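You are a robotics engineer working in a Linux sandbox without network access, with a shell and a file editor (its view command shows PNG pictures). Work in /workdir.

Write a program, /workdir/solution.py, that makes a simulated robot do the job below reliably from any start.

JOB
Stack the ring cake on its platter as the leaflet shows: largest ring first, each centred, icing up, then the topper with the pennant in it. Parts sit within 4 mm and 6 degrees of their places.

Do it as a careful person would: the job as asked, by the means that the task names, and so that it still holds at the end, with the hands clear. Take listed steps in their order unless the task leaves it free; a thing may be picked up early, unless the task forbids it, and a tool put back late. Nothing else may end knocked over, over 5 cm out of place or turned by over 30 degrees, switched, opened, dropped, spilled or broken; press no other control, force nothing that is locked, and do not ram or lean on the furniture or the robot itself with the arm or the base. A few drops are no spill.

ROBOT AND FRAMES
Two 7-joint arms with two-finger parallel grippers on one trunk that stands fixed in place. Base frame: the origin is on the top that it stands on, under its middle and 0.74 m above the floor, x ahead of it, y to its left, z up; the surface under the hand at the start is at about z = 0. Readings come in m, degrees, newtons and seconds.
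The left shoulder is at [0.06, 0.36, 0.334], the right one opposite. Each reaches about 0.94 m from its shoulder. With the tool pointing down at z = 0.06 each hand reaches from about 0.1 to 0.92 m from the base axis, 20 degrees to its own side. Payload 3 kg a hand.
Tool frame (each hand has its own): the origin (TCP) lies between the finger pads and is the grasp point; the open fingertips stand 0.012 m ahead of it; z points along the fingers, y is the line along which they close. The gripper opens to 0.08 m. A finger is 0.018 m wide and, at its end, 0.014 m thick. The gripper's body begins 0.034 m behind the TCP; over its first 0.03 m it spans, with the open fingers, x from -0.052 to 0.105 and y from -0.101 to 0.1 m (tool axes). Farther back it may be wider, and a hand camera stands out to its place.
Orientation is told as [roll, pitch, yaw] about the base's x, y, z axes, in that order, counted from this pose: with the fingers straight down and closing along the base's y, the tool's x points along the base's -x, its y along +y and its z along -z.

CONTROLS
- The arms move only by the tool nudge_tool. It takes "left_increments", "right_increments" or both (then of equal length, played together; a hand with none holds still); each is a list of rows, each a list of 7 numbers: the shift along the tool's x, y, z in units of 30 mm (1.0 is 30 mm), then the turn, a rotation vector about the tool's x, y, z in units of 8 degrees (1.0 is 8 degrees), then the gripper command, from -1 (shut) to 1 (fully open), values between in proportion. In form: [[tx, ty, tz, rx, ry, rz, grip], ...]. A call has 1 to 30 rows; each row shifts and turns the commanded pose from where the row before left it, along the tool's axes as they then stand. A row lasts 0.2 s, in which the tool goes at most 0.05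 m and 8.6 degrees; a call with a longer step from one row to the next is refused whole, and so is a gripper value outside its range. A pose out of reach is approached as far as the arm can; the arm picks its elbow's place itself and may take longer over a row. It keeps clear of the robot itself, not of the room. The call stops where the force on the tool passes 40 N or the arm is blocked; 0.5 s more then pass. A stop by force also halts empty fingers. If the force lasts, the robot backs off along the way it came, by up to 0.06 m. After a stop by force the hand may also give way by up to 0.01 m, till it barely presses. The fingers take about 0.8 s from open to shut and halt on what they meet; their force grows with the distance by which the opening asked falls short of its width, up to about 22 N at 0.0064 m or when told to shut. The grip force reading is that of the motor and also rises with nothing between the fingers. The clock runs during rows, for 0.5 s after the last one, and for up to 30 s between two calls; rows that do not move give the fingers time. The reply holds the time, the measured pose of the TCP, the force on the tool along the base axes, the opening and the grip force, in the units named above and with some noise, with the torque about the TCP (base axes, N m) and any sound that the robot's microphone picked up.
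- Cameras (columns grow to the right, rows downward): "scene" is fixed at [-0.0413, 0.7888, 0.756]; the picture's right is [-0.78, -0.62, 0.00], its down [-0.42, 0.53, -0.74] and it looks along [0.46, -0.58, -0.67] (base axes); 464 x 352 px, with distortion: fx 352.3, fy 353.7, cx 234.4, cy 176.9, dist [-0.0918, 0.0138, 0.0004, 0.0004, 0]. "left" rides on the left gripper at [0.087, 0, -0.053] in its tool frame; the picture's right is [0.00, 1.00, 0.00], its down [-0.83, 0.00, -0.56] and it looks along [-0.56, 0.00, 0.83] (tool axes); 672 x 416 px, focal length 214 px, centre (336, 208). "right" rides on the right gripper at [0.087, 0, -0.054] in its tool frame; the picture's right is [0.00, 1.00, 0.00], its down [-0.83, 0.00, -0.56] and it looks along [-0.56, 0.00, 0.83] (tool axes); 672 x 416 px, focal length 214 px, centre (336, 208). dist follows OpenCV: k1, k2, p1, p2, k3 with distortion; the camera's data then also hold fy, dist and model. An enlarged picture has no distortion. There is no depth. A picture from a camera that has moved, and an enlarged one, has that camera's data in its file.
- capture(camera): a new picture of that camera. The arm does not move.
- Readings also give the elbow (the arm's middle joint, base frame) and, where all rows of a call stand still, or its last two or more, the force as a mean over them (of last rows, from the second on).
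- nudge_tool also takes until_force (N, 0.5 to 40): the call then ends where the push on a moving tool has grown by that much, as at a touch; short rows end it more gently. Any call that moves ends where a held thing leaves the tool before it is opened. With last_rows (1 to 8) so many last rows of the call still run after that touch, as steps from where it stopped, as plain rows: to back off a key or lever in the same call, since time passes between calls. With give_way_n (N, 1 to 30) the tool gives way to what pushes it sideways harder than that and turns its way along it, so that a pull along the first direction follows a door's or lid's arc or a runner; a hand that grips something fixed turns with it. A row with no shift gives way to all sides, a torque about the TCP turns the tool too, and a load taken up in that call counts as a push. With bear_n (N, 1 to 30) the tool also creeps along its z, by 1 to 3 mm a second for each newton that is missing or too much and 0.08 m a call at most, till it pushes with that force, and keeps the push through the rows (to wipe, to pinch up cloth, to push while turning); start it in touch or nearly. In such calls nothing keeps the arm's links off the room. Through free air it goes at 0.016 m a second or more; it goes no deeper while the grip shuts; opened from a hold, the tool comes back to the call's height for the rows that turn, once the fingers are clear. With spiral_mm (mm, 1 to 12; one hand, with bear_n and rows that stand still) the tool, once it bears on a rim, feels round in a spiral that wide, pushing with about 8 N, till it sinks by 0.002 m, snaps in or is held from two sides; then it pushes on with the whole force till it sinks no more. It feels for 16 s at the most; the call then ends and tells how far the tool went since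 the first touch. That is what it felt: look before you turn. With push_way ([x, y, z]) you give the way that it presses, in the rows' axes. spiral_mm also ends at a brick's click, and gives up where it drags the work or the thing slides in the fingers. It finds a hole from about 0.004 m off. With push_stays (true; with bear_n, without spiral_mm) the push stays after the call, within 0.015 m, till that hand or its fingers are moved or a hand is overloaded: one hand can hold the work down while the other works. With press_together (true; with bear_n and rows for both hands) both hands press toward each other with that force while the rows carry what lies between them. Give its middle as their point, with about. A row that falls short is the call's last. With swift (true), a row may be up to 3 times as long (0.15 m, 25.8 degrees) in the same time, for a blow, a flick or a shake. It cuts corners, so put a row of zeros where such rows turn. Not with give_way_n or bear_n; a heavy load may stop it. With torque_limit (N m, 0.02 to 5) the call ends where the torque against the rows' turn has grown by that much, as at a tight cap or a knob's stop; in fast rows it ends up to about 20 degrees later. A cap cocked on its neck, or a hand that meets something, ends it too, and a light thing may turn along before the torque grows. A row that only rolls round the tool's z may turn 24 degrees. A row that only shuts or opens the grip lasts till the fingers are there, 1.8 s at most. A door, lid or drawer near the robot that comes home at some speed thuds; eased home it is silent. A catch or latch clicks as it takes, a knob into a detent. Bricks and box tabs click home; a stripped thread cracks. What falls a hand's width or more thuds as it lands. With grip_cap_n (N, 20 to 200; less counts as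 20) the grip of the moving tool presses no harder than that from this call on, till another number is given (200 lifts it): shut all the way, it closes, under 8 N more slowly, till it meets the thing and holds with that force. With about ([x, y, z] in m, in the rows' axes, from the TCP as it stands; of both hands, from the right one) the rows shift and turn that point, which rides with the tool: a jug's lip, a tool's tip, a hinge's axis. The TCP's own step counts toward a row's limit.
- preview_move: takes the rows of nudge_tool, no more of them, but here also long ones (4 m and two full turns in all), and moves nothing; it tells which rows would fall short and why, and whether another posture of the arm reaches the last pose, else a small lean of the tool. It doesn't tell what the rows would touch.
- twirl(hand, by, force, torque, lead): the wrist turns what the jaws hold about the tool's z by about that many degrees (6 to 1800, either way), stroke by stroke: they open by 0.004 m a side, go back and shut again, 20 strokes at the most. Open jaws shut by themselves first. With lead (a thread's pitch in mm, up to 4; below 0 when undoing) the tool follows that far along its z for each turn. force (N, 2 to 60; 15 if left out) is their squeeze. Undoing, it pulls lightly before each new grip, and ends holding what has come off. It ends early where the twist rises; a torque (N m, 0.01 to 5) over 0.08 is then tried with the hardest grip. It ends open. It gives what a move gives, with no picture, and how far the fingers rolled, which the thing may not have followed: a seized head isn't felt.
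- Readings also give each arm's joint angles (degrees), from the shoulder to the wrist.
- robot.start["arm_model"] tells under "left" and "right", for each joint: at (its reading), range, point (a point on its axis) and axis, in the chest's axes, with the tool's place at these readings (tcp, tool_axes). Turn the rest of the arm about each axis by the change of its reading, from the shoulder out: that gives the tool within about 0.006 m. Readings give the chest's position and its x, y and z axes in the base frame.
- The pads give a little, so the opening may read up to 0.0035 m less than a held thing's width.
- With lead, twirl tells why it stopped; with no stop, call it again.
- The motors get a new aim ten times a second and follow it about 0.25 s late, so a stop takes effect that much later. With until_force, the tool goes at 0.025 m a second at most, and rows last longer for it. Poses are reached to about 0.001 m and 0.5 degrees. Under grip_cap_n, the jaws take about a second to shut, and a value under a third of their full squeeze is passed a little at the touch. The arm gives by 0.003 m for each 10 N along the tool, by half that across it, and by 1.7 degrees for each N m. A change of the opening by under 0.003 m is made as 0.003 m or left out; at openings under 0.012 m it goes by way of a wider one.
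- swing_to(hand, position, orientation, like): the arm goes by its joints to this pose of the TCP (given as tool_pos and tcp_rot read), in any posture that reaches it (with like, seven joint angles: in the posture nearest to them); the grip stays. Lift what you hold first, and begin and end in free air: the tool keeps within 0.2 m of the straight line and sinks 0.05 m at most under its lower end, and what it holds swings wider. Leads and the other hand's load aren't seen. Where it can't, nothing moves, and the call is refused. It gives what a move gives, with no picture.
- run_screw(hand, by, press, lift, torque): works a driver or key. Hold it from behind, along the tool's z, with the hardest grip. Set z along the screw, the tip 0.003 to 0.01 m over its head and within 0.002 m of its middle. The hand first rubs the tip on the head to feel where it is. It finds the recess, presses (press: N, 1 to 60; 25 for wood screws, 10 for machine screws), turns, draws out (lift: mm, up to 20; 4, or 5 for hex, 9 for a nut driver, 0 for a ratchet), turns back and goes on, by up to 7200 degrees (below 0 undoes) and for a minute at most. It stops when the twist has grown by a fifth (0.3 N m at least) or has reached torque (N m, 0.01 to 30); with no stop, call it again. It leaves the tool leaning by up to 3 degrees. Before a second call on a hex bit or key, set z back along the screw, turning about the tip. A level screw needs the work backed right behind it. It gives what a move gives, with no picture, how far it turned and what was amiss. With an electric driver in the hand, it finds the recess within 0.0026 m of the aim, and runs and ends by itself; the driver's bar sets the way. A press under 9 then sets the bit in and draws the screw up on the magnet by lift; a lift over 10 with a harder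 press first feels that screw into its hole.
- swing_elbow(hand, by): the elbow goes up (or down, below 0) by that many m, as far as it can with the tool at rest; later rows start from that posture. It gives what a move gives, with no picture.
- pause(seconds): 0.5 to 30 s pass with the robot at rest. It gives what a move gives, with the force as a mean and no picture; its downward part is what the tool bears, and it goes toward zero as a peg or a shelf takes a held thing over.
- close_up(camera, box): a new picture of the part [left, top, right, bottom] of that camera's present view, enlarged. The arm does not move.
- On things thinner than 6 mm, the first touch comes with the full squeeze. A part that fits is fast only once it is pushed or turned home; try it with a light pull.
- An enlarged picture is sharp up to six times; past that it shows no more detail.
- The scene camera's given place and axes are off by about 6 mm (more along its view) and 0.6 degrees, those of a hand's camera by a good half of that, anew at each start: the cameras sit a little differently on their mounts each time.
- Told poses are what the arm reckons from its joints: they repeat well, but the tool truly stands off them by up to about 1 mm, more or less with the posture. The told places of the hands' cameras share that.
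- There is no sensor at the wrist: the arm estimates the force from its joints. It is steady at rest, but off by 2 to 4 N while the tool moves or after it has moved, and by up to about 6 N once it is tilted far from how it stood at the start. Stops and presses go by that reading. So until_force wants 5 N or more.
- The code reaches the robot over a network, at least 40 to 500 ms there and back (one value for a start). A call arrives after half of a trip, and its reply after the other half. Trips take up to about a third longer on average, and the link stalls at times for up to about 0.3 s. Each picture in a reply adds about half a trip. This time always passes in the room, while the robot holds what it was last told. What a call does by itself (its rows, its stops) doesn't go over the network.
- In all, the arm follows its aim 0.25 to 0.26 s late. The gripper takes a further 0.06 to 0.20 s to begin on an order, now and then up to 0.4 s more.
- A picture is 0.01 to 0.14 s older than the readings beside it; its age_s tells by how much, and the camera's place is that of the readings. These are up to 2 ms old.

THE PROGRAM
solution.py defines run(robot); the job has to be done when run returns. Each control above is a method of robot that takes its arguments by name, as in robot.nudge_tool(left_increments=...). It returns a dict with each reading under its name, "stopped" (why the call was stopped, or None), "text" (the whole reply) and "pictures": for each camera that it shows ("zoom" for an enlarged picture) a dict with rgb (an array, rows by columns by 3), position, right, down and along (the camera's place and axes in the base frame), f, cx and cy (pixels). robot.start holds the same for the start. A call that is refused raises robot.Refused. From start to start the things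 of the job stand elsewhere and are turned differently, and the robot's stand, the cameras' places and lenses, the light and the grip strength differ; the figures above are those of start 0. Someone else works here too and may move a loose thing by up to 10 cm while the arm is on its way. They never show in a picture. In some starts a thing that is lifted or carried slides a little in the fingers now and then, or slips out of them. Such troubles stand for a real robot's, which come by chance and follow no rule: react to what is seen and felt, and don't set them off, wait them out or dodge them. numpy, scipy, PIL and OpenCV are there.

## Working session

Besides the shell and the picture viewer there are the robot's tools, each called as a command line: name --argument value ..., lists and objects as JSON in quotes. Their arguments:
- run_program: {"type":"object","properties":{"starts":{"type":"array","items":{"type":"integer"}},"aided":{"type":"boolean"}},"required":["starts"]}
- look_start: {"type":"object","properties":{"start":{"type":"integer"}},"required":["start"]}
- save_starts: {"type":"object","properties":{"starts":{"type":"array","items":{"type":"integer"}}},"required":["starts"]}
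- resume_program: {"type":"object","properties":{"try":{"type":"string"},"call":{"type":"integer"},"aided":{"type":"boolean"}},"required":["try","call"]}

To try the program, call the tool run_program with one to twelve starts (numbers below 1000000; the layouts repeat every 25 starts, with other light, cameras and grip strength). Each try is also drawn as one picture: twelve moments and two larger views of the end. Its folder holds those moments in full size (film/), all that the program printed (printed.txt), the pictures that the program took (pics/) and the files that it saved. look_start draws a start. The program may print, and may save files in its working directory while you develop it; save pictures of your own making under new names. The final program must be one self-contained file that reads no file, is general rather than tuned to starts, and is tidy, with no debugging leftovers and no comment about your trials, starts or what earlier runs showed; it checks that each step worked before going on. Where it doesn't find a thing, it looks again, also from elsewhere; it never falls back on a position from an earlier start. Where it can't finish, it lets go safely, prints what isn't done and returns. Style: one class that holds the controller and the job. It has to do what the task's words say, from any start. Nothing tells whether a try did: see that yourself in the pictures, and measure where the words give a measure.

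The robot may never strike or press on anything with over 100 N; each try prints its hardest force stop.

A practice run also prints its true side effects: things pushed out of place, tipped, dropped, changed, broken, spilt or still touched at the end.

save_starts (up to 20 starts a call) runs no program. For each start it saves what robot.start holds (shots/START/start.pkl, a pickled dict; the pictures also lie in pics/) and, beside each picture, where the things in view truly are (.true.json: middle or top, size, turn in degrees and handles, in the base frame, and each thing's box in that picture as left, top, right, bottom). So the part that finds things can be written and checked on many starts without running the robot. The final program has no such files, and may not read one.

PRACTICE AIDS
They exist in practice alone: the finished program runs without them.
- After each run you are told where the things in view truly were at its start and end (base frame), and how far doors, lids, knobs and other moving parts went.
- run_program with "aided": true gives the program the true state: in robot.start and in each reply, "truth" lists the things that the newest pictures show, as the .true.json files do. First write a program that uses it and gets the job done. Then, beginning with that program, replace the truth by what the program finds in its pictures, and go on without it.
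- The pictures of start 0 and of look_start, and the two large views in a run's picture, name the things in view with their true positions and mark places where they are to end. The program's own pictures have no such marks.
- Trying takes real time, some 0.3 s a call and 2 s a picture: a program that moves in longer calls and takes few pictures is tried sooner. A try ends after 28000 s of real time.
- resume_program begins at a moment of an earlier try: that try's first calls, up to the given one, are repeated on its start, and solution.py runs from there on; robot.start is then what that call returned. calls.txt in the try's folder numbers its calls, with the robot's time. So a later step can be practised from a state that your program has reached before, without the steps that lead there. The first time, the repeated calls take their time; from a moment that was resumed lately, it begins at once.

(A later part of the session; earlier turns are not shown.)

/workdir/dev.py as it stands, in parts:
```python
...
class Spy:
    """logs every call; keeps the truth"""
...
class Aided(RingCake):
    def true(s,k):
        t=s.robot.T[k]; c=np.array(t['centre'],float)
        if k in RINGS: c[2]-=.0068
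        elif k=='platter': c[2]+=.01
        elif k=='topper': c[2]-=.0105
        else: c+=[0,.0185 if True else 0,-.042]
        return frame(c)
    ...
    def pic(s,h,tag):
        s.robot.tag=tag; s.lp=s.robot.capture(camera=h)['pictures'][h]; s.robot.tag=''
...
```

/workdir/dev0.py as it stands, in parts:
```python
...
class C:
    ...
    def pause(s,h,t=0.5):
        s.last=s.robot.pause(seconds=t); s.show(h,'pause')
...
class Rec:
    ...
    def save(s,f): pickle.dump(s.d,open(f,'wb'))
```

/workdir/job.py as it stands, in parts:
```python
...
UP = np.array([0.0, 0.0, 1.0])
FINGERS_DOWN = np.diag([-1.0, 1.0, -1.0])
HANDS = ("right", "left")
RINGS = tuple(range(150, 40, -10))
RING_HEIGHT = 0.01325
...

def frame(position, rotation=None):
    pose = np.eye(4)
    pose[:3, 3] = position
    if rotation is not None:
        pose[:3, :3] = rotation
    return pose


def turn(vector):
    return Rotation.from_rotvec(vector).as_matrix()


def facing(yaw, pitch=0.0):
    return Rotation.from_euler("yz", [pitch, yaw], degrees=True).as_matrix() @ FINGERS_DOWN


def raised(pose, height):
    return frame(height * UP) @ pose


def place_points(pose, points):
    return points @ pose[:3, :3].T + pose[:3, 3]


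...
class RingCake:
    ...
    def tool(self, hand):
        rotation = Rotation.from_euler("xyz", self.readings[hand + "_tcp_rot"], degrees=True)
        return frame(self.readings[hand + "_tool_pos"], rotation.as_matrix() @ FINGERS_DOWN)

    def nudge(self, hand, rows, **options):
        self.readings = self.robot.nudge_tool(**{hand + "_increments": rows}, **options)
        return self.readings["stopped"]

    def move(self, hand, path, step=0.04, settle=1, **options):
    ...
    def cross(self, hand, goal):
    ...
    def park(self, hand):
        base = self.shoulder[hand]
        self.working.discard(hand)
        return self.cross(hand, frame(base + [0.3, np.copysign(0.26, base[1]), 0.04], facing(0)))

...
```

```bash
cd /workdir; python3 - <<'EOF'
import pickle
for k in (0,3,5,7,8):
    L=pickle.load(open(f'runs/009_start{k}/log.pkl','rb'))
    for i,e in enumerate(L):
        if e['r'].get('stopped'):
            print(k,' | '.join('%.1f w%.1f F%.1f z%.1f%s'%(x['r']['time'],x['r']['right_gripper_width']*1000,x['r']['right_gripper_force'],x['r']['right_tool_pos'][2]*1000,' STOP' if x['r']['stopped'] else '') for x in L[i-2:i+4] if 'time' in x['r']))
EOF
sed -n 14,24p runs/009_start3/calls.txt | cut -c1-420; grep -n "OUT\|reach" runs/009_start0/calls.txt | head -3 | cut -c1-300
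```

```text
0 42.1 w31.4 F0.1 z35.8 | 44.1 w31.4 F0.0 z19.1 | 46.2 w12.9 F2.7 z19.1 STOP | 47.4 w12.2 F6.6 z19.1 | 48.8 w11.6 F5.2 z46.2
3 42.8 w31.3 F0.1 z34.4 | 44.8 w31.3 F0.1 z17.8 | 46.9 w11.3 F23.2 z17.8 STOP | 48.8 w12.8 F0.1 z46.2 | 50.2 w30.7 F0.1 z46.2
5 70.1 w30.8 F0.1 z20.0 | 72.3 w13.7 F8.6 z20.0 | 73.9 w11.0 F44.1 z47.7 STOP | 77.9 w12.5 F0.0 z68.1
5 91.7 w12.5 F0.9 z18.3 | 92.8 w11.4 F12.2 z18.5 | 94.7 w8.7 F44.5 z45.7 STOP | 98.6 w9.5 F0.1 z65.6
7 42.5 w31.4 F0.0 z35.2 | 44.6 w31.4 F0.0 z18.7 | 46.3 w11.3 F25.9 z18.6 STOP | 48.3 w12.7 F0.1 z46.5 | 49.8 w30.7 F0.1 z46.5
7 83.2 w30.8 F0.0 z19.0 | 84.8 w15.0 F10.2 z19.0 | 86.0 w11.8 F0.1 z46.7 STOP | 87.7 w30.7 F0.1 z46.6 | 88.7 w30.7 F0.1 z76.5
8 70.0 w30.8 F0.0 z18.2 | 71.7 w14.8 F10.3 z18.1 | 73.0 w12.5 F0.1 z46.5 STOP | 74.5 w31.2 F0.2 z46.4 | 75.6 w31.2 F0.0 z76.5
14 37.3 s nudge_tool
15 37.4 s capture
16 40.4 s nudge_tool
17 40.5 s capture
18 41.8 s nudge_tool
19 41.9 s capture
20 42.8 s nudge_tool
21 44.8 s nudge_tool
22 46.9 s nudge_tool
23 48.8 s nudge_tool
24 48.9 s capture
```

```bash
cd /workdir; cat > solution.py <<'EOF'
import sys; sys.path.insert(0,'/workdir')
from dev import *
def run(robot):
    sys.stdout=open('out.txt','w',buffering=1)
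    spy=Spy(robot); j=Aided(spy); h='right'
    j.park('left'); j.working={'right'}
    j.move(h,[frame([.40,0,.3],facing(0,20))]); j.pic(h,'a')
    by=spy.T[140]['centre'][1]+.17
    def rd(): r=j.readings; return '%.1f/%.1f%s'%(r[h+'_gripper_width']*1000,r[h+'_gripper_force'],'S' if r['stopped'] else '')
    def rows(*ws):
        t=j.readings['time']; j.opening[h]=ws[-1]/1000; j.nudge(h,[[0.]*6+[w/40-1] for w in ws]); return '[%s] %s (%.1fs)'%(ws,rd(),j.readings['time']-t)
    def watch(n):
        o=[]
        for i in range(n): j.readings=spy.pause(seconds=.5); o.append(rd())
        return ' '.join(o)
    print('empty',rows(30),rows(13),watch(1),rows(10),watch(1),rows(42))
    g=frame([.485,by+.13,.047],facing(-40)); j.move(h,[raised(g,.1),raised(g,.03)]); j.move(h,[g],step=.005,until_force=6)
    for w in(24,23,22.5,22,21,20):
        print('topper',rows(w),watch(3),rows(w),watch(1),rows(30))
    rows(42); j.move(h,[raised(g,.1)])
    for D,yaw,sg,seqs in((120,90,-1,(15,14,13,12,11,10)),(100,80,-1,(10,)),(100,95,-1,(11,)),(100,110,-1,(12,)),(100,125,-1,(9,))):
        c=j.true(D)[:3,3]; R=facing(yaw); g=frame(c+.0135*UP+sg*(D/2000-.0084)*R[:,1],R); rows(31)
        j.move(h,[raised(g,.06),raised(g,.017)]); j.move(h,[g],step=.004,until_force=6)
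        for w in seqs: print(D,yaw,rows(w),watch(5),rows(w),watch(1),rows(24))
        rows(31); j.move(h,[raised(g,.06)]); j.pic(h,'a')
EOF
```

```text
(no output)
```

run_program --starts '[0,5]' --aided true

```text
start 0: the program ran to its end; ended at 212 s after 175 calls; force stops 0; side effects: none; picture: runs/010_start0/film.png
truly, at the start (base frame, m): almond cake ring middle [0.44, -0.205, 0.012], turned -90.0 degrees; almond cake ring middle [0.445, -0.025, 0.012], turned -90.0 degrees; almond cake ring middle [0.45, 0.495, 0.012], turned -90.0 degrees; almond cake ring middle [0.285, 0.055, 0.012], turned -90.0 degrees; almond cake ring middle [0.31, 0.435, 0.012], turned -90.0 degrees; almond cake ring middle [0.295, -0.09, 0.012], turned -90.0 degrees; almond cake ring middle [0.306, -0.211, 0.012], turned 1.0 degrees; almond cake ring middle [0.47, 0.12, 0.012], turned -90.0 degrees; almond cake ring middle [0.465, 0.36, 0.012], turned -90.0 degrees; almond cake ring middle [0.33, 0.548, 0.012], turned -90.0 degrees; almond cake ring middle [0.44, -0.205, 0.012], turned -90.0 degrees; striped cake topper middle [0.485, 0.275, 0.029], turned -90.0 degrees; cake pennant middle [0.485, 0.19, 0.046], turned -90.0 degrees; ring cake leaflet middle [0.63, 0.145, 0.133], turned -90.0 degrees; cake platter middle [0.3, 0.25, 0.015], turned -90.0 degrees; pastry board middle [0.36, 0.145, 0.013], turned -90.0 degrees
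truly, at the end (base frame, m): almond cake ring middle [0.44, -0.205, 0.012], turned -90.0 degrees; almond cake ring middle [0.449, -0.022, 0.012], turned -91.0 degrees; almond cake ring middle [0.45, 0.495, 0.012], turned -90.0 degrees; almond cake ring middle [0.285, 0.057, 0.012], turned -92.0 degrees; almond cake ring middle [0.31, 0.435, 0.012], turned -90.0 degrees; almond cake ring middle [0.346, -0.103, 0.011], turned -94.0 degrees; almond cake ring middle [0.306, -0.211, 0.012], turned 1.0 degrees; almond cake ring middle [0.47, 0.12, 0.012], turned -90.0 degrees; almond cake ring middle [0.465, 0.36, 0.012], turned -90.0 degrees; almond cake ring middle [0.33, 0.548, 0.012], turned -90.0 degrees; almond cake ring middle [0.44, -0.205, 0.012], turned -90.0 degrees; striped cake topper middle [0.486, 0.275, 0.029], turned -90.0 degrees; cake pennant middle [0.485, 0.189, 0.046], turned -90.0 degrees; pastry board middle [0.36, 0.145, 0.013], turned -90.0 degrees; yellow t-shirt middle [0.356, -0.375, 0.045], its own corners (two of the hem, then the upper outer ends) [[0.354, -0.438, 0.007], [0.351, -0.386, 0.006], [0.452, -0.319, 0.006], [0.273, -0.424, 0.006]], the middle of its top edge [0.38, -0.322, 0.021], 16% lying open; washing trug middle [0.36, -0.377, 0.035], turned -90.0 degrees

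start 5: the program ran to its end; ended at 214 s after 175 calls; force stops 0; side effects: cake ring broken; cake ring broken; picture: runs/010_start5/film.png
truly, at the start (base frame, m): almond cake ring middle [0.44, -0.205, 0.012], turned -90.0 degrees; almond cake ring middle [0.445, -0.025, 0.012], turned -90.0 degrees; almond cake ring middle [0.45, 0.495, 0.012], turned -90.0 degrees; almond cake ring middle [0.285, 0.055, 0.012], turned -90.0 degrees; almond cake ring middle [0.31, 0.435, 0.012], turned -90.0 degrees; almond cake ring middle [0.295, -0.09, 0.012], turned -90.0 degrees; almond cake ring middle [0.29, -0.225, 0.012], turned -90.0 degrees; almond cake ring middle [0.47, 0.12, 0.012], turned -90.0 degrees; almond cake ring middle [0.457, 0.351, 0.012], turned 117.0 degrees; almond cake ring middle [0.314, 0.541, 0.012], turned 102.0 degrees; almond cake ring middle [0.44, -0.205, 0.012], turned -90.0 degrees; striped cake topper middle [0.485, 0.275, 0.029], turned -90.0 degrees; cake pennant middle [0.485, 0.19, 0.046], turned -90.0 degrees; ring cake leaflet middle [0.63, 0.145, 0.133], turned -90.0 degrees; pastry board middle [0.36, 0.145, 0.013], turned -90.0 degrees; cake platter middle [0.3, 0.25, 0.015], turned -90.0 degrees
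truly, at the end (base frame, m): almond cake ring middle [0.44, -0.205, 0.012], turned -90.0 degrees; almond cake ring middle [0.445, -0.025, 0.012], turned -90.0 degrees; almond cake ring middle [0.45, 0.495, 0.012], turned -90.0 degrees; almond cake ring middle [0.284, 0.055, 0.012], turned -90.0 degrees; almond cake ring middle [0.31, 0.435, 0.012], turned -90.0 degrees; almond cake ring middle [0.297, -0.089, 0.012], turned -89.0 degrees; almond cake ring middle [0.29, -0.225, 0.012], turned -90.0 degrees; almond cake ring middle [0.47, 0.12, 0.012], turned -90.0 degrees; almond cake ring middle [0.457, 0.351, 0.012], turned 117.0 degrees; almond cake ring middle [0.314, 0.541, 0.012], turned 102.0 degrees; almond cake ring middle [0.44, -0.205, 0.012], turned -90.0 degrees; striped cake topper middle [0.485, 0.275, 0.029], turned -90.0 degrees; cake pennant middle [0.485, 0.189, 0.046], turned -90.0 degrees; pastry board middle [0.36, 0.145, 0.013], turned -90.0 degrees; yellow t-shirt middle [0.356, -0.375, 0.045], its own corners (two of the hem, then the upper outer ends) [[0.354, -0.438, 0.007], [0.351, -0.386, 0.006], [0.452, -0.319, 0.006], [0.273, -0.424, 0.006]], the middle of its top edge [0.38, -0.322, 0.021], 16% lying open; washing trug middle [0.36, -0.377, 0.035], turned -90.0 degrees
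```

```bash
cd /workdir; cat runs/010_start0/out.txt runs/010_start5/out.txt | sed 's/,)//g; s/\[(/[/g'
```

```text
empty [30] 30.2/0.0 (1.6s) [13] 13.3/0.1 (1.1s) 13.3/0.0 [10] 10.3/0.0 (1.3s) 10.3/0.0 [42] 42.4/0.0 (1.2s)
topper [24] 24.3/0.0 (1.1s) 24.3/0.0 24.3/0.1 24.3/0.0 [24] 24.3/0.2 (0.8s) 24.3/0.0 [30] 30.2/0.0 (1.0s)
topper [23] 23.6/21.5 (1.0s) 23.6/21.3 23.6/21.3 23.6/21.8 [23] 23.6/21.7 (0.8s) 23.6/21.5 [30] 30.6/0.0 (1.0s)
topper [22.5] 23.8/3.1 (5.6s) 23.8/2.8 23.8/3.1 23.8/3.3 [22.5] 23.8/3.4 (0.9s) 23.8/2.9 [30] 29.8/0.1 (1.0s)
topper [22] 23.8/4.3 (5.6s) 23.8/3.9 23.8/4.3 23.8/4.6 [22] 23.8/3.8 (0.9s) 23.8/3.9 [30] 29.8/0.2 (1.0s)
topper [21] 23.8/6.4 (5.6s) 23.8/6.4 23.8/6.1 23.8/6.2 [21] 23.8/6.2 (0.8s) 23.8/6.4 [30] 29.8/0.0 (1.0s)
topper [20] 23.6/21.7 (1.6s) 23.6/21.3 23.6/21.7 23.6/21.4 [20] 23.6/21.5 (0.8s) 23.6/21.5 [30] 30.6/0.1 (1.6s)
120 90 [15] 16.0/4.9 (1.2s) 16.0/2.9 15.8/2.5 15.6/2.4 15.6/2.1 15.6/1.8 [15] 15.6/1.9 (0.8s) 15.6/1.6 [24] 23.6/0.0 (1.0s)
120 90 [14] 16.0/5.7 (1.1s) 15.0/3.5 14.8/3.6 14.8/3.2 14.8/3.4 14.8/3.0 [14] 14.8/3.7 (0.8s) 14.8/3.2 [24] 23.8/0.0 (1.0s)
120 90 [13] 15.6/9.2 (1.1s) 14.3/6.5 14.3/4.0 14.4/4.4 14.4/4.5 14.4/4.3 [13] 14.4/4.9 (0.9s) 14.4/4.3 [24] 24.3/0.1 (1.0s)
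120 90 [12] 14.8/10.5 (1.2s) 13.9/7.7 13.9/6.3 13.9/6.6 13.9/6.3 13.9/6.8 [12] 13.9/6.7 (0.8s) 13.9/7.2 [24] 23.9/0.0 (1.0s)
120 90 [11] 14.1/8.9 (1.5s) 13.7/8.3 13.7/8.1 13.7/8.3 13.7/8.6 13.5/7.9 [11] 13.5/8.8 (0.8s) 13.5/8.1 [24] 23.6/0.0 (1.0s)
120 90 [10] 14.6/16.7 (1.0s) 13.5/9.8 13.1/10.3 13.1/10.0 13.1/10.4 13.1/10.0 [10] 13.1/10.0 (0.8s) 13.1/9.9 [24] 24.1/0.1 (1.0s)
100 80 [10] 13.9/11.8 (1.2s) 12.7/9.5 12.5/9.4 12.5/9.0 12.5/8.9 12.5/8.5 [10] 12.5/9.4 (0.8s) 12.5/8.9 [24] 23.6/0.0 (1.0s)
100 95 [11] 14.6/10.5 (1.0s) 13.3/8.9 13.1/8.6 13.1/8.4 13.1/8.4 13.1/8.0 [11] 13.1/8.7 (0.8s) 13.1/8.4 [24] 24.1/0.0 (1.0s)
   MOVED 100 [0.296, -0.088, 0.012] [0.298, -0.09, 0.012] tilt 0 capture 178.3 L [0.3602, 0.6198, 0.3742] R [0.3359, -0.0844, 0.0775]
   MOVED 100 [0.298, -0.09, 0.012] [0.344, -0.106, 0.012] tilt 0 nudge_tool 179.3 L [0.3601, 0.6198, 0.3742] R [0.3358, -0.0843, 0.0774]
   ! 182.4 nudge_tool stopped in row 4 (right hand): the force on the tool changed by as much as was asked; the commanded pose now l None 
   MOVED 100 [0.344, -0.106, 0.011] [0.341, -0.107, 0.011] tilt 0 nudge_tool 183.6 L [0.3601, 0.6198, 0.3743] R [0.3369, -0.0754, 0.0285]
100 110 [12] 12.2/0.0 (1.2s) 12.2/0.1 12.2/0.0 12.2/0.0 12.2/0.2 12.2/0.0 [12] 12.2/0.2 (0.8s) 12.2/0.1 [24] 24.1/0.1 (1.9s)
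   ! 199.9 nudge_tool stopped in row 4 (right hand): the force on the tool changed by as much as was asked; the commanded pose now l None 
   MOVED 100 [0.341, -0.107, 0.011] [0.345, -0.104, 0.011] tilt 0 nudge_tool 201.1 L [0.3601, 0.6198, 0.3742] R [0.3757, -0.0824, 0.0296]
   MOVED 140 [0.444, -0.026, 0.012] [0.449, -0.022, 0.011] tilt 0 nudge_tool 209.6 L [0.3601, 0.6198, 0.3742] R [0.3756, -0.0824, 0.0299]
100 125 [9] 8.4/0.0 (1.2s) 8.2/0.0 8.2/0.0 8.2/0.0 8.2/0.1 8.2/0.0 [9] 8.2/0.0 (0.8s) 8.2/0.1 [24] 24.1/0.0 (1.0s)
empty [30] 29.6/0.0 (1.8s) [13] 12.5/0.1 (1.1s) 12.5/0.1 [10] 10.3/0.1 (1.4s) 10.3/0.1 [42] 42.2/0.0 (1.3s)
topper [24] 24.3/0.0 (1.1s) 24.3/0.1 24.3/0.0 24.3/0.1 [24] 24.3/0.1 (0.9s) 24.3/0.0 [30] 30.0/0.1 (1.1s)
topper [23] 23.6/17.6 (1.3s) 23.6/16.9 23.6/17.5 23.6/16.9 [23] 23.6/16.6 (0.8s) 23.6/16.8 [30] 29.6/0.1 (1.4s)
topper [22.5] 23.6/17.6 (1.3s) 23.6/16.8 23.6/16.7 23.6/17.7 [22.5] 23.6/17.3 (0.9s) 23.6/17.7 [30] 29.6/0.0 (1.1s)
topper [22] 23.6/17.7 (1.3s) 23.6/17.4 23.6/17.4 23.6/18.1 [22] 23.6/17.1 (0.9s) 23.6/17.2 [30] 29.6/0.1 (1.1s)
topper [21] 23.6/17.9 (1.1s) 23.6/18.3 23.6/17.5 23.6/18.0 [21] 23.6/18.0 (0.8s) 23.6/17.9 [30] 29.6/0.1 (1.7s)
topper [20] 23.6/26.7 (1.0s) 23.6/26.1 23.6/26.0 23.6/26.1 [20] 23.6/25.9 (0.9s) 23.6/26.1 [30] 30.4/0.0 (1.5s)
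   ! 77.8 nudge_tool stopped in row 1 (right hand): the held thing left the tool; the commanded pose is now the measured one None 
120 90 [15] 15.6/3.2S (1.8s) 15.2/0.2 15.2/0.0 15.2/0.1 15.2/0.0 15.2/0.0 [15] 15.2/0.1 (0.8s) 15.2/0.0 [24] 24.3/0.2 (1.1s)
120 90 [14] 14.4/0.0 (1.1s) 14.4/0.1 14.4/0.1 14.4/0.2 14.4/0.0 14.4/0.0 [14] 14.4/0.0 (0.9s) 14.4/0.1 [24] 24.3/0.1 (1.1s)
   ! 98.4 nudge_tool stopped in row 1 (right hand): the held thing left the tool; the commanded pose is now the measured one None 
120 90 [13] 10.3/36.2S (1.5s) 13.3/0.1 13.3/0.1 13.3/0.2 13.3/0.1 13.3/0.1 [13] 13.3/0.0 (0.9s) 13.3/0.0 [24] 24.3/0.1 (1.1s)
120 90 [12] 12.5/0.2 (1.2s) 12.5/0.1 12.5/0.1 12.5/0.0 12.5/0.0 12.5/0.1 [12] 12.5/0.1 (0.9s) 12.5/0.0 [24] 24.3/0.1 (1.1s)
   ! 119.4 nudge_tool stopped in row 1 (right hand): the held thing left the tool; the commanded pose is now the measured one None 
120 90 [11] 8.7/38.1S (1.4s) 11.0/0.1 11.0/0.1 11.0/0.0 11.0/0.1 11.0/0.2 [11] 11.0/0.0 (0.9s) 11.0/0.1 [24] 23.9/0.0 (1.1s)
120 90 [10] 10.3/1.0 (1.1s) 10.3/0.7 10.3/0.8 10.3/1.1 10.3/0.2 10.3/0.5 [10] 10.3/0.0 (0.9s) 10.3/0.2 [24] 24.3/0.1 (1.1s)
100 80 [10] 11.0/12.4 (2.1s) 11.0/11.2 11.0/11.6 11.0/11.2 11.0/11.9 11.0/12.2 [10] 11.0/11.1 (0.9s) 11.0/11.1 [24] 23.9/0.0 (1.1s)
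100 95 [11] 12.2/9.6 (2.0s) 12.2/9.4 12.2/9.9 12.2/9.8 12.2/9.5 12.2/9.4 [11] 12.2/9.6 (0.9s) 12.2/9.6 [24] 23.9/0.1 (1.0s)
100 110 [12] 13.3/14.9 (1.1s) 12.9/4.2 12.9/4.4 12.9/5.3 12.9/5.1 12.9/4.8 [12] 12.9/4.9 (0.9s) 12.9/4.6 [24] 23.9/0.0 (1.1s)
100 125 [9] 10.3/18.0 (2.2s) 9.9/16.3 9.9/16.2 9.9/15.2 9.9/15.3 9.9/15.2 [9] 9.9/14.8 (0.9s) 9.9/15.4 [24] 23.6/0.0 (1.2s)
```

```bash
cd /workdir; python3 - <<'EOF'
import pickle,numpy as np
from PIL import Image
ims=[]
def get(k,tag,n=0):
    L=pickle.load(open(f'runs/009_start{k}/log.pkl','rb')); E=[e for e in L if e['tag']==tag]
    return Image.fromarray(list(E[n]['pictures'].values())[0]['rgb']).rotate(180)
ims=[get(5,'look24 140',0),get(5,'lift 140',0),get(5,'look24 140',-1),get(3,'look24 150',0),get(3,'look24 150',1),get(3,'check 130')]
W=Image.new('RGB',(672*3,416*2))
for k,i in enumerate(ims): W.paste(i,(672*(k%3),416*(k//3)))
W.save('m0.png')
EOF
```

```text
(no output)
```

View /workdir/m0.png

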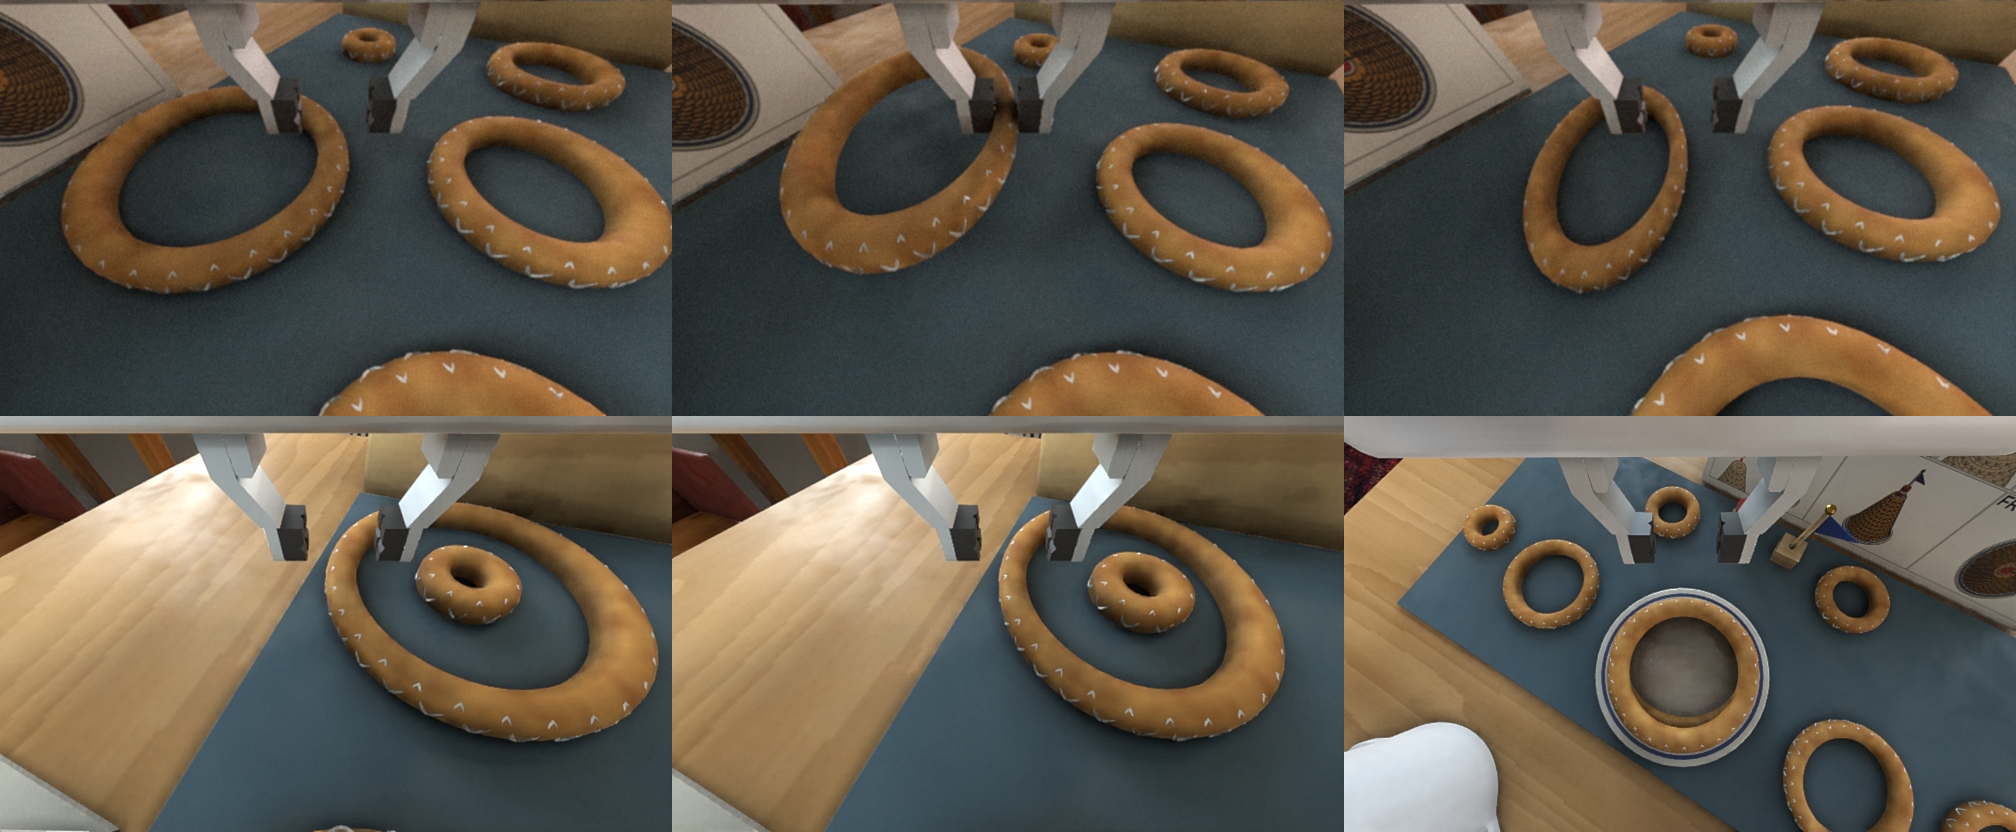

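```bash
cd /workdir; cat > vis.py <<'EOF'
import pickle,numpy as np,cv2
from job import *
SEC=(0.0087,0.0067,0.005)
def make_view(p,hand):
    rgb=p['rgb'].astype(np.float32)
    eye=frame(p['position'],Rotation.from_matrix(np.c_[p['right'],p['down'],p['along']]).as_matrix())
    return dict(rgb=rgb,eye=eye,f=p['f'],c=np.array([p['cx'],p['cy']])-.5,hand=hand)
def project(v,eye,P):
    q=(P-eye[:3,3])@eye[:3,:3]
    return v['c']+v['f']*q[...,:2]/np.maximum(q[...,2:],1e-3),q
def ring_outline(D,C):
    a,b,r=SEC; n=max(48,int(D*.8)); th=np.tile(np.linspace(0,2*np.pi,n,endpoint=False),2); sg=np.repeat([1,-1],n)
    er=np.c_[np.cos(th),np.sin(th),0*th]; Rc=D/2000+.00035-a
    A=er@C-Rc; B=C[2]-RING_HEIGHT/2; ph=np.arctan2(B,A)+sg*np.pi/2
    for _ in range(2):
        h=(a-r)*abs(np.cos(ph))+(b-r)*abs(np.sin(ph))+r
        ph=np.arctan2(B,A)+sg*np.arccos(np.clip(h/np.hypot(A,B),-1,1))
    N=np.cos(ph)[:,None]*er+np.outer(np.sin(ph),UP)
    P=(Rc+(a-r)*np.sign(np.cos(ph)))[:,None]*er+np.outer(RING_HEIGHT/2+(b-r)*np.sign(np.sin(ph)),UP)+r*N
    return P,N
def edges(v,eye,name,pose,reach):
    inv=np.linalg.inv(pose); P,N=ring_outline(name,place_points(inv,eye[:3,3])); P=place_points(pose,P); N=N@inv[:3,:3]
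    u,q=project(v,eye,P); n=(N@eye[:3,:3])[:,:2]; n/=np.linalg.norm(n,axis=1)[:,None]
    t=np.arange(-reach-2.5,reach+2.6,.5); S=(u[:,None]+t[:,None]*n[:,None]).astype(np.float32)
    c=cv2.remap(v['rgb'],S[...,0],S[...,1],cv2.INTER_LINEAR,borderValue=(np.nan,)*3)
    w=(c[...,0]-c[...,2])/(c.sum(2)+20); drop=np.nan_to_num(w[:,:-10]+w[:,2:-8]-w[:,8:-2]-w[:,10:])/2
    drop*=np.nan_to_num(w[:,:-10])>.2
    k=np.argmax(drop*(1-.3*(t[5:-5]/reach)**2),1); i=np.arange(len(k)); win=c[i[:,None],k[:,None]+np.arange(11)]
    d=win[:,:2].mean(1)-win[:,-2:].mean(1); d=np.c_[d[:,0]-d[:,2],0*k,d[:,2]-d[:,0]]
    g=-np.diff((win*d[:,None]).sum(2),axis=1); g=np.maximum(g-.4*g.max(1)[:,None],0)
    off=t[k]+(g@(np.arange(10)*.5+.25))/(g.sum(1)+1e-9)
    ok=(drop[i,k]>.15)&(q[:,2]>.02)&np.isfinite(off)
    G=v['f']/q[:,2:]*np.c_[n,-(n*q[:,:2]).sum(1)/q[:,2]]@eye[:3,:3].T
    return P[ok],G[ok],off[ok],(u+off[:,None]*n)[ok],len(P)
def step(x,pose,axis):
    R=turn(x[3:6]); M=np.eye(3)+x[6]*np.outer(axis,axis)
    return frame(pose[:3,3]+x[:3],R@M@pose[:3,:3])
def fit(views,things,mount,cal=False,reaches=(8,5,3,2,2)):
    names=list(things); n=7*len(names); x=np.zeros(n+12)
    sig=np.r_[np.concatenate([things[k][1] for k in names]),np.tile([.004]*3+[.007]*3,2) if cal else np.full(12,1e-9)]
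    for reach in reaches:
        J=[];r=[];info={}
        for iv,v in enumerate(views):
            m=n+6*HANDS.index(v['hand']); eye=v['eye']@mount[v['hand']]@frame(x[m:m+3],turn(x[m+3:m+6]))
            for i,k in enumerate(names):
                pose=step(x[7*i:],things[k][0],things[k][2])
                if (pose[:3,3]-eye[:3,3])@eye[:3,2]<.04: continue
                P,G,off,px,tot=edges(v,eye,k,pose,reach)
                if len(P)<12: continue
                j=np.zeros((len(P),n+12)); d=P-pose[:3,3]; ax=things[k][2]
                j[:,7*i:7*i+7]=np.c_[G,np.cross(d,G),(G@ax)*(d@ax)]
                j[:,m:m+6]=-np.c_[G@eye[:3,:3],np.cross(P-eye[:3,3],G)@eye[:3,:3]]
                J.append(j); r.append(off); info[iv,k]=(px,off,tot)
        if not J: return None
        J=np.vstack(J)*sig; r=np.concatenate(r); dx=np.zeros(n+12)
        for _ in range(4):
            w=1/(1+((r-J@dx)/(.25*reach))**2)/1.0
            H=(J.T*w)@J+np.eye(n+12); dx=np.linalg.solve(H,(J.T*w)@r-x/sig)
        x+=dx*sig
    if cal:
        for i,h in enumerate(HANDS): m=n+6*i; mount[h]=mount[h]@frame(x[m:m+3],turn(x[m+3:m+6]))
    return {k:(step(x[7*i:],things[k][0],things[k][2]),x[7*i:7*i+7]) for i,k in enumerate(names)},info,x[n:]
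def true(e,k):
    c=np.array(e['T'][k]['centre'],float); c[2]-=.0068; return frame(c)
def hand_of(e): return [h for h in HANDS if h in e['pictures']][0]
def tool_of(e,h): return frame(e['last'][h+'_tool_pos'],Rotation.from_euler('xyz',e['last'][h+'_tcp_rot'],degrees=True).as_matrix()@FINGERS_DOWN)
def calib(L):
    E=[e for e in L if e['tag']=='survey']; V=[make_view(e['pictures'][hand_of(e)],hand_of(e)) for e in E]; mount={h:np.eye(4) for h in HANDS}
    th={k:(true(E[-1],k),[.01,.01,.0003,1e-9,1e-9,1e-9,1e-9],UP) for k in RINGS}
    out,info,m=fit(V,th,mount,True,(10,6,4,3,2,2))
    return mount,out,info,m,th
EOF
cat > t1.py <<'EOF'
from vis import *
import sys
for k in map(int,sys.argv[1:]):
    L=pickle.load(open(f'runs/009_start{k}/log.pkl','rb')); mount,out,info,m,th=calib(L)
    err=np.array([out[D][1][:3] for D in RINGS])*1000
    print(k,'mount',(m*1000).round(1),'err mean',err.mean(0).round(1),'sd',err.std(0).round(1),'res %.2f'%np.median(np.abs(np.concatenate([i[1] for i in info.values()]))))
    ax={}
    for e in L:
        t=e['tag'].split()
        if len(t)==2 and t[0] in('lift','check','look24') and t[1].isdigit():
            D=int(t[1]); h=hand_of(e); v=make_view(e['pictures'][h],h)
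            if t[0]!='check': ax[D]=tool_of(e,h)[:3,1]
            best=None
            for s0 in(0,-.08,-.16):
                T=true(e,D); a=ax[D]; sgn=np.sign((tool_of(e,h)[:3,3]-T[:3,3])@a) if t[0]!='check' else sgn
                T0=step(np.r_[-s0*D/2200*sgn*a,0,0,0,s0],T,a)
                o=fit([v],{D:(T0,[.005,.005,.0007,.01,.01,1e-9,.1],a)},mount)
                if o is None: continue
                sc=(np.abs(o[1][0,D][1])<.7).sum()/o[1][0,D][2]
                if best is None or sc>best[0]: best=(sc,o[0][D][0])
            d=(best[1]-T)[:3,3]*1000
            print('  %s w%.1f F%.1f: sc %.3f d_along %.1f d_across %.1f (%.2f)'%(e['tag'],e['last'][h+'_gripper_width']*1000,e['last'][h+'_gripper_force'],np.linalg.norm(best[1][:3,:3].T@a),d@a*sgn,d@np.cross(UP,a),best[0]),end='' if t[0]!='check' else '\n')
    print()
EOF
python3 t1.py 0 2 4 9
```

```text
0 mount [-3.   0.8 -6.3  3.   3.6  3.5 -0.7  5.8  1.9 -3.1 -6.4 -6.6] err mean [ 0.1 -0.1 -0.1] sd [0.5 0.3 0.2] res 0.23
  look24 150 w31.4 F0.0: sc 1.006 d_along -0.5 d_across 0.9 (0.48)  lift 150 w11.6 F5.2: sc 0.868 d_along 8.1 d_across 0.0 (0.27)  check 150 w31.4 F0.1: sc 1.002 d_along 0.7 d_across -0.2 (0.45)
  look24 140 w31.4 F0.0: sc 1.000 d_along 0.0 d_across 1.1 (0.41)  lift 140 w14.4 F6.3: sc 0.876 d_along 8.0 d_across 1.5 (0.31)  check 140 w31.0 F0.1: sc 0.989 d_along -0.5 d_across 0.4 (0.05)
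  look24 130 w31.0 F0.2: sc 1.015 d_along -0.1 d_across -0.4 (0.50)  lift 130 w11.8 F7.0: sc 0.865 d_along 8.5 d_across -1.8 (0.49)
2 mount [ 0.4  1.  -1.6  7.4  1.2  2.   0.5  3.5  3.3  0.4 -3.6 -4.7] err mean [ 0.4 -0.5 -0.1] sd [0.2 0.4 0.2] res 0.33
  look24 150 w31.5 F0.1: sc 1.011 d_along -0.9 d_across -0.0 (0.47)  lift 150 w11.1 F6.0: sc 0.853 d_along 9.6 d_across -1.3 (0.31)  check 150 w31.2 F0.2: sc 1.004 d_along -0.4 d_across -0.2 (0.42)
  look24 140 w31.2 F0.1: sc 1.013 d_along -0.9 d_across -0.8 (0.46)  lift 140 w13.8 F6.0: sc 0.872 d_along 7.2 d_across -0.2 (0.39)  check 140 w30.9 F0.1: sc 1.007 d_along 0.2 d_across -0.8 (0.64)
  look24 130 w31.2 F0.1: sc 1.020 d_along -0.9 d_across 1.2 (0.53)  lift 130 w11.4 F9.5: sc 0.835 d_along 9.4 d_across -1.4 (0.44)  check 130 w31.2 F0.1: sc 1.005 d_along 1.0 d_across -1.3 (0.44)
  look24 120 w30.9 F0.1: sc 1.016 d_along 0.4 d_across 0.1 (0.58)  lift 120 w13.2 F3.6: sc 0.902 d_along 5.4 d_across 1.0 (0.34)  look24 120 w31.2 F0.0: sc 1.017 d_along -0.0 d_across -0.2 (0.51)  lift 120 w13.5 F3.8: sc 0.884 d_along 5.7 d_across 0.7 (0.41)
4 mount [-1.6  4.6 -5.5  5.   2.9  3.8  1.8  0.6  3.8 -0.3 -5.1 -1.7] err mean [-0.4 -0.8 -0. ] sd [0.3 0.5 0.2] res 0.29
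  look24 150 w30.7 F0.2: sc 1.015 d_along -1.5 d_across -0.1 (0.46)  lift 150 w10.9 F5.8: sc 0.822 d_along 10.2 d_across -0.7 (0.38)  check 150 w30.7 F0.1: sc 0.999 d_along -0.9 d_across -0.5 (0.46)
  look24 140 w30.7 F0.0: sc 1.006 d_along 0.2 d_across -0.2 (0.46)  lift 140 w13.9 F4.7: sc 0.857 d_along 9.1 d_across -0.8 (0.41)  check 140 w30.7 F0.0: sc 1.003 d_along 0.9 d_across -0.5 (0.58)
  look24 130 w31.0 F0.0: sc 0.999 d_along -0.7 d_across 0.9 (0.43)  lift 130 w11.5 F8.8: sc 0.779 d_along 9.5 d_across 3.3 (0.24)  check 130 w31.3 F0.0: sc 0.999 d_along 0.0 d_across -0.2 (0.38)
  look24 120 w30.7 F0.1: sc 1.015 d_along -0.2 d_across -1.5 (0.59)  lift 120 w13.9 F6.0: sc 0.837 d_along 8.4 d_across -2.6 (0.51)
9 mount [ 1.   2.9 -5.7  1.3 -7.3  5.1  0.8 -2.5 -0.   2.2 -7.6  2.4] err mean [-0.3 -0.5 -0.1] sd [0.7 0.2 0.1] res 0.27
  look24 150 w31.2 F0.1: sc 1.021 d_along -1.3 d_across -0.1 (0.48)  lift 150 w12.8 F0.1: sc 0.931 d_along 4.1 d_across 0.0 (0.50)  look24 150 w30.8 F0.1: sc 0.938 d_along 3.7 d_across 0.2 (0.50)  lift 150 w11.2 F4.5: sc 0.827 d_along 10.2 d_across -0.6 (0.36)  check 150 w30.8 F0.1: sc 0.922 d_along 5.0 d_across -0.6 (0.47)
  look24 140 w30.8 F0.1: sc 1.005 d_along 0.2 d_across -0.4 (0.42)  lift 140 w14.4 F6.1: sc 0.874 d_along 8.1 d_across -0.5 (0.33)  check 140 w31.2 F0.1: sc 1.002 d_along 1.1 d_across -0.4 (0.42)
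  look24 130 w30.4 F0.0: sc 0.992 d_along -1.2 d_across -1.2 (0.38)  lift 130 w11.2 F5.5: sc 0.822 d_along 10.8 d_across -0.7 (0.41)  check 130 w31.2 F0.0: sc 1.003 d_along -0.8 d_across -1.4 (0.37)
  look24 120 w31.2 F0.0: sc 1.014 d_along -0.9 d_across -0.2 (0.56)  lift 120 w14.0 F5.3: sc 0.869 d_along 7.1 d_across -0.3 (0.47)  look24 120 w31.2 F0.1: sc 0.858 d_along 7.0 d_across 0.7 (0.15)  lift 120 w14.4 F5.5: sc 0.803 d_along 9.5 d_across 0.7 (0.08)
```

```bash
cd /workdir; python3 - <<'EOF'
import pickle
for k,t0,t1 in ((0,74,100),(2,87,139)):
    L=pickle.load(open(f'runs/009_start{k}/log.pkl','rb')); prev={}
    for e in L:
        r=e['r']
        if 'time' in r and t0<r['time']<t1:
            for h in('left','right'):
                p=r[h+'_tool_pos']
                if h not in prev or sum(abs(a-b) for a,b in zip(p,prev[h]))>.06:
                    print(k,r['time'],h[0],[round(v,2) for v in p],[round(v) for v in r[h+'_tcp_rot']],[round(v) for v in r[h+'_joint angles']],[round(v,2) for v in r[h+'_elbow']]); prev[h]=p
EOF
```

```text
0 74.7 l [0.36, 0.62, 0.37] [0, 0, 0] [-15, -31, -23, 140, -12, 69, -30] [-0.04, 0.37, 0.64]
0 74.7 r [0.25, 0.22, 0.07] [0, 0, -60] [100, 38, -28, 112, 30, 37, 113] [0.05, -0.11, 0.54]
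0 85.5 l [0.5, 0.48, 0.09] [0, 0, -110] [11, 14, -24, 145, 13, 23, -134] [0.21, 0.36, 0.62]
0 90.1 l [0.5, 0.48, 0.02] [0, 0, -110] [4, 26, -14, 142, 25, 14, -143] [0.27, 0.37, 0.58]
0 97.9 l [0.4, 0.31, 0.08] [0, 0, -110] [94, 18, -74, 161, 51, 22, -138] [0.13, 0.24, 0.63]
2 87.4 l [0.36, 0.62, 0.37] [0, 0, 0] [-9, -32, -28, 140, -16, 70, -27] [-0.05, 0.38, 0.64]
2 87.4 r [0.32, 0.19, 0.15] [0, 22, -75] [81, 22, -16, 123, 49, 26, 99] [0.11, -0.17, 0.6]
2 93.1 r [0.36, -0.62, 0.37] [0, 0, 0] [34, -61, -55, 137, -46, 89, -1] [-0.11, -0.56, 0.53]
2 97.3 l [0.5, 0.48, 0.09] [0, 0, -110] [21, 15, -32, 145, 20, 23, -139] [0.21, 0.35, 0.62]
2 102.3 l [0.5, 0.48, 0.02] [0, 0, -110] [10, 28, -18, 141, 34, 15, -149] [0.28, 0.35, 0.58]
2 111.2 l [0.35, 0.23, 0.08] [0, 0, -110] [49, 0, -26, 170, -2, 10, -85] [0.13, 0.33, 0.65]
2 119.3 l [0.32, 0.19, 0.16] [0, 22, -75] [50, -13, -12, 160, -19, 53, -21] [0.08, 0.36, 0.66]
2 123.2 l [0.36, 0.62, 0.37] [0, 0, 0] [9, -40, -42, 139, -26, 74, -18] [-0.08, 0.44, 0.62]
2 128.1 r [0.34, 0.06, 0.09] [0, 0, 100] [164, -53, -109, 130, -69, 54, 1] [0.34, -0.36, 0.5]
2 133.2 r [0.34, 0.06, 0.02] [0, 0, 100] [164, -73, -111, 127, -88, 63, 7] [0.38, -0.37, 0.4]
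2 138.6 r [0.34, 0.11, 0.09] [0, 0, 100] [164, -98, -91, 122, -98, 93, 5] [0.38, -0.37, 0.29]
```

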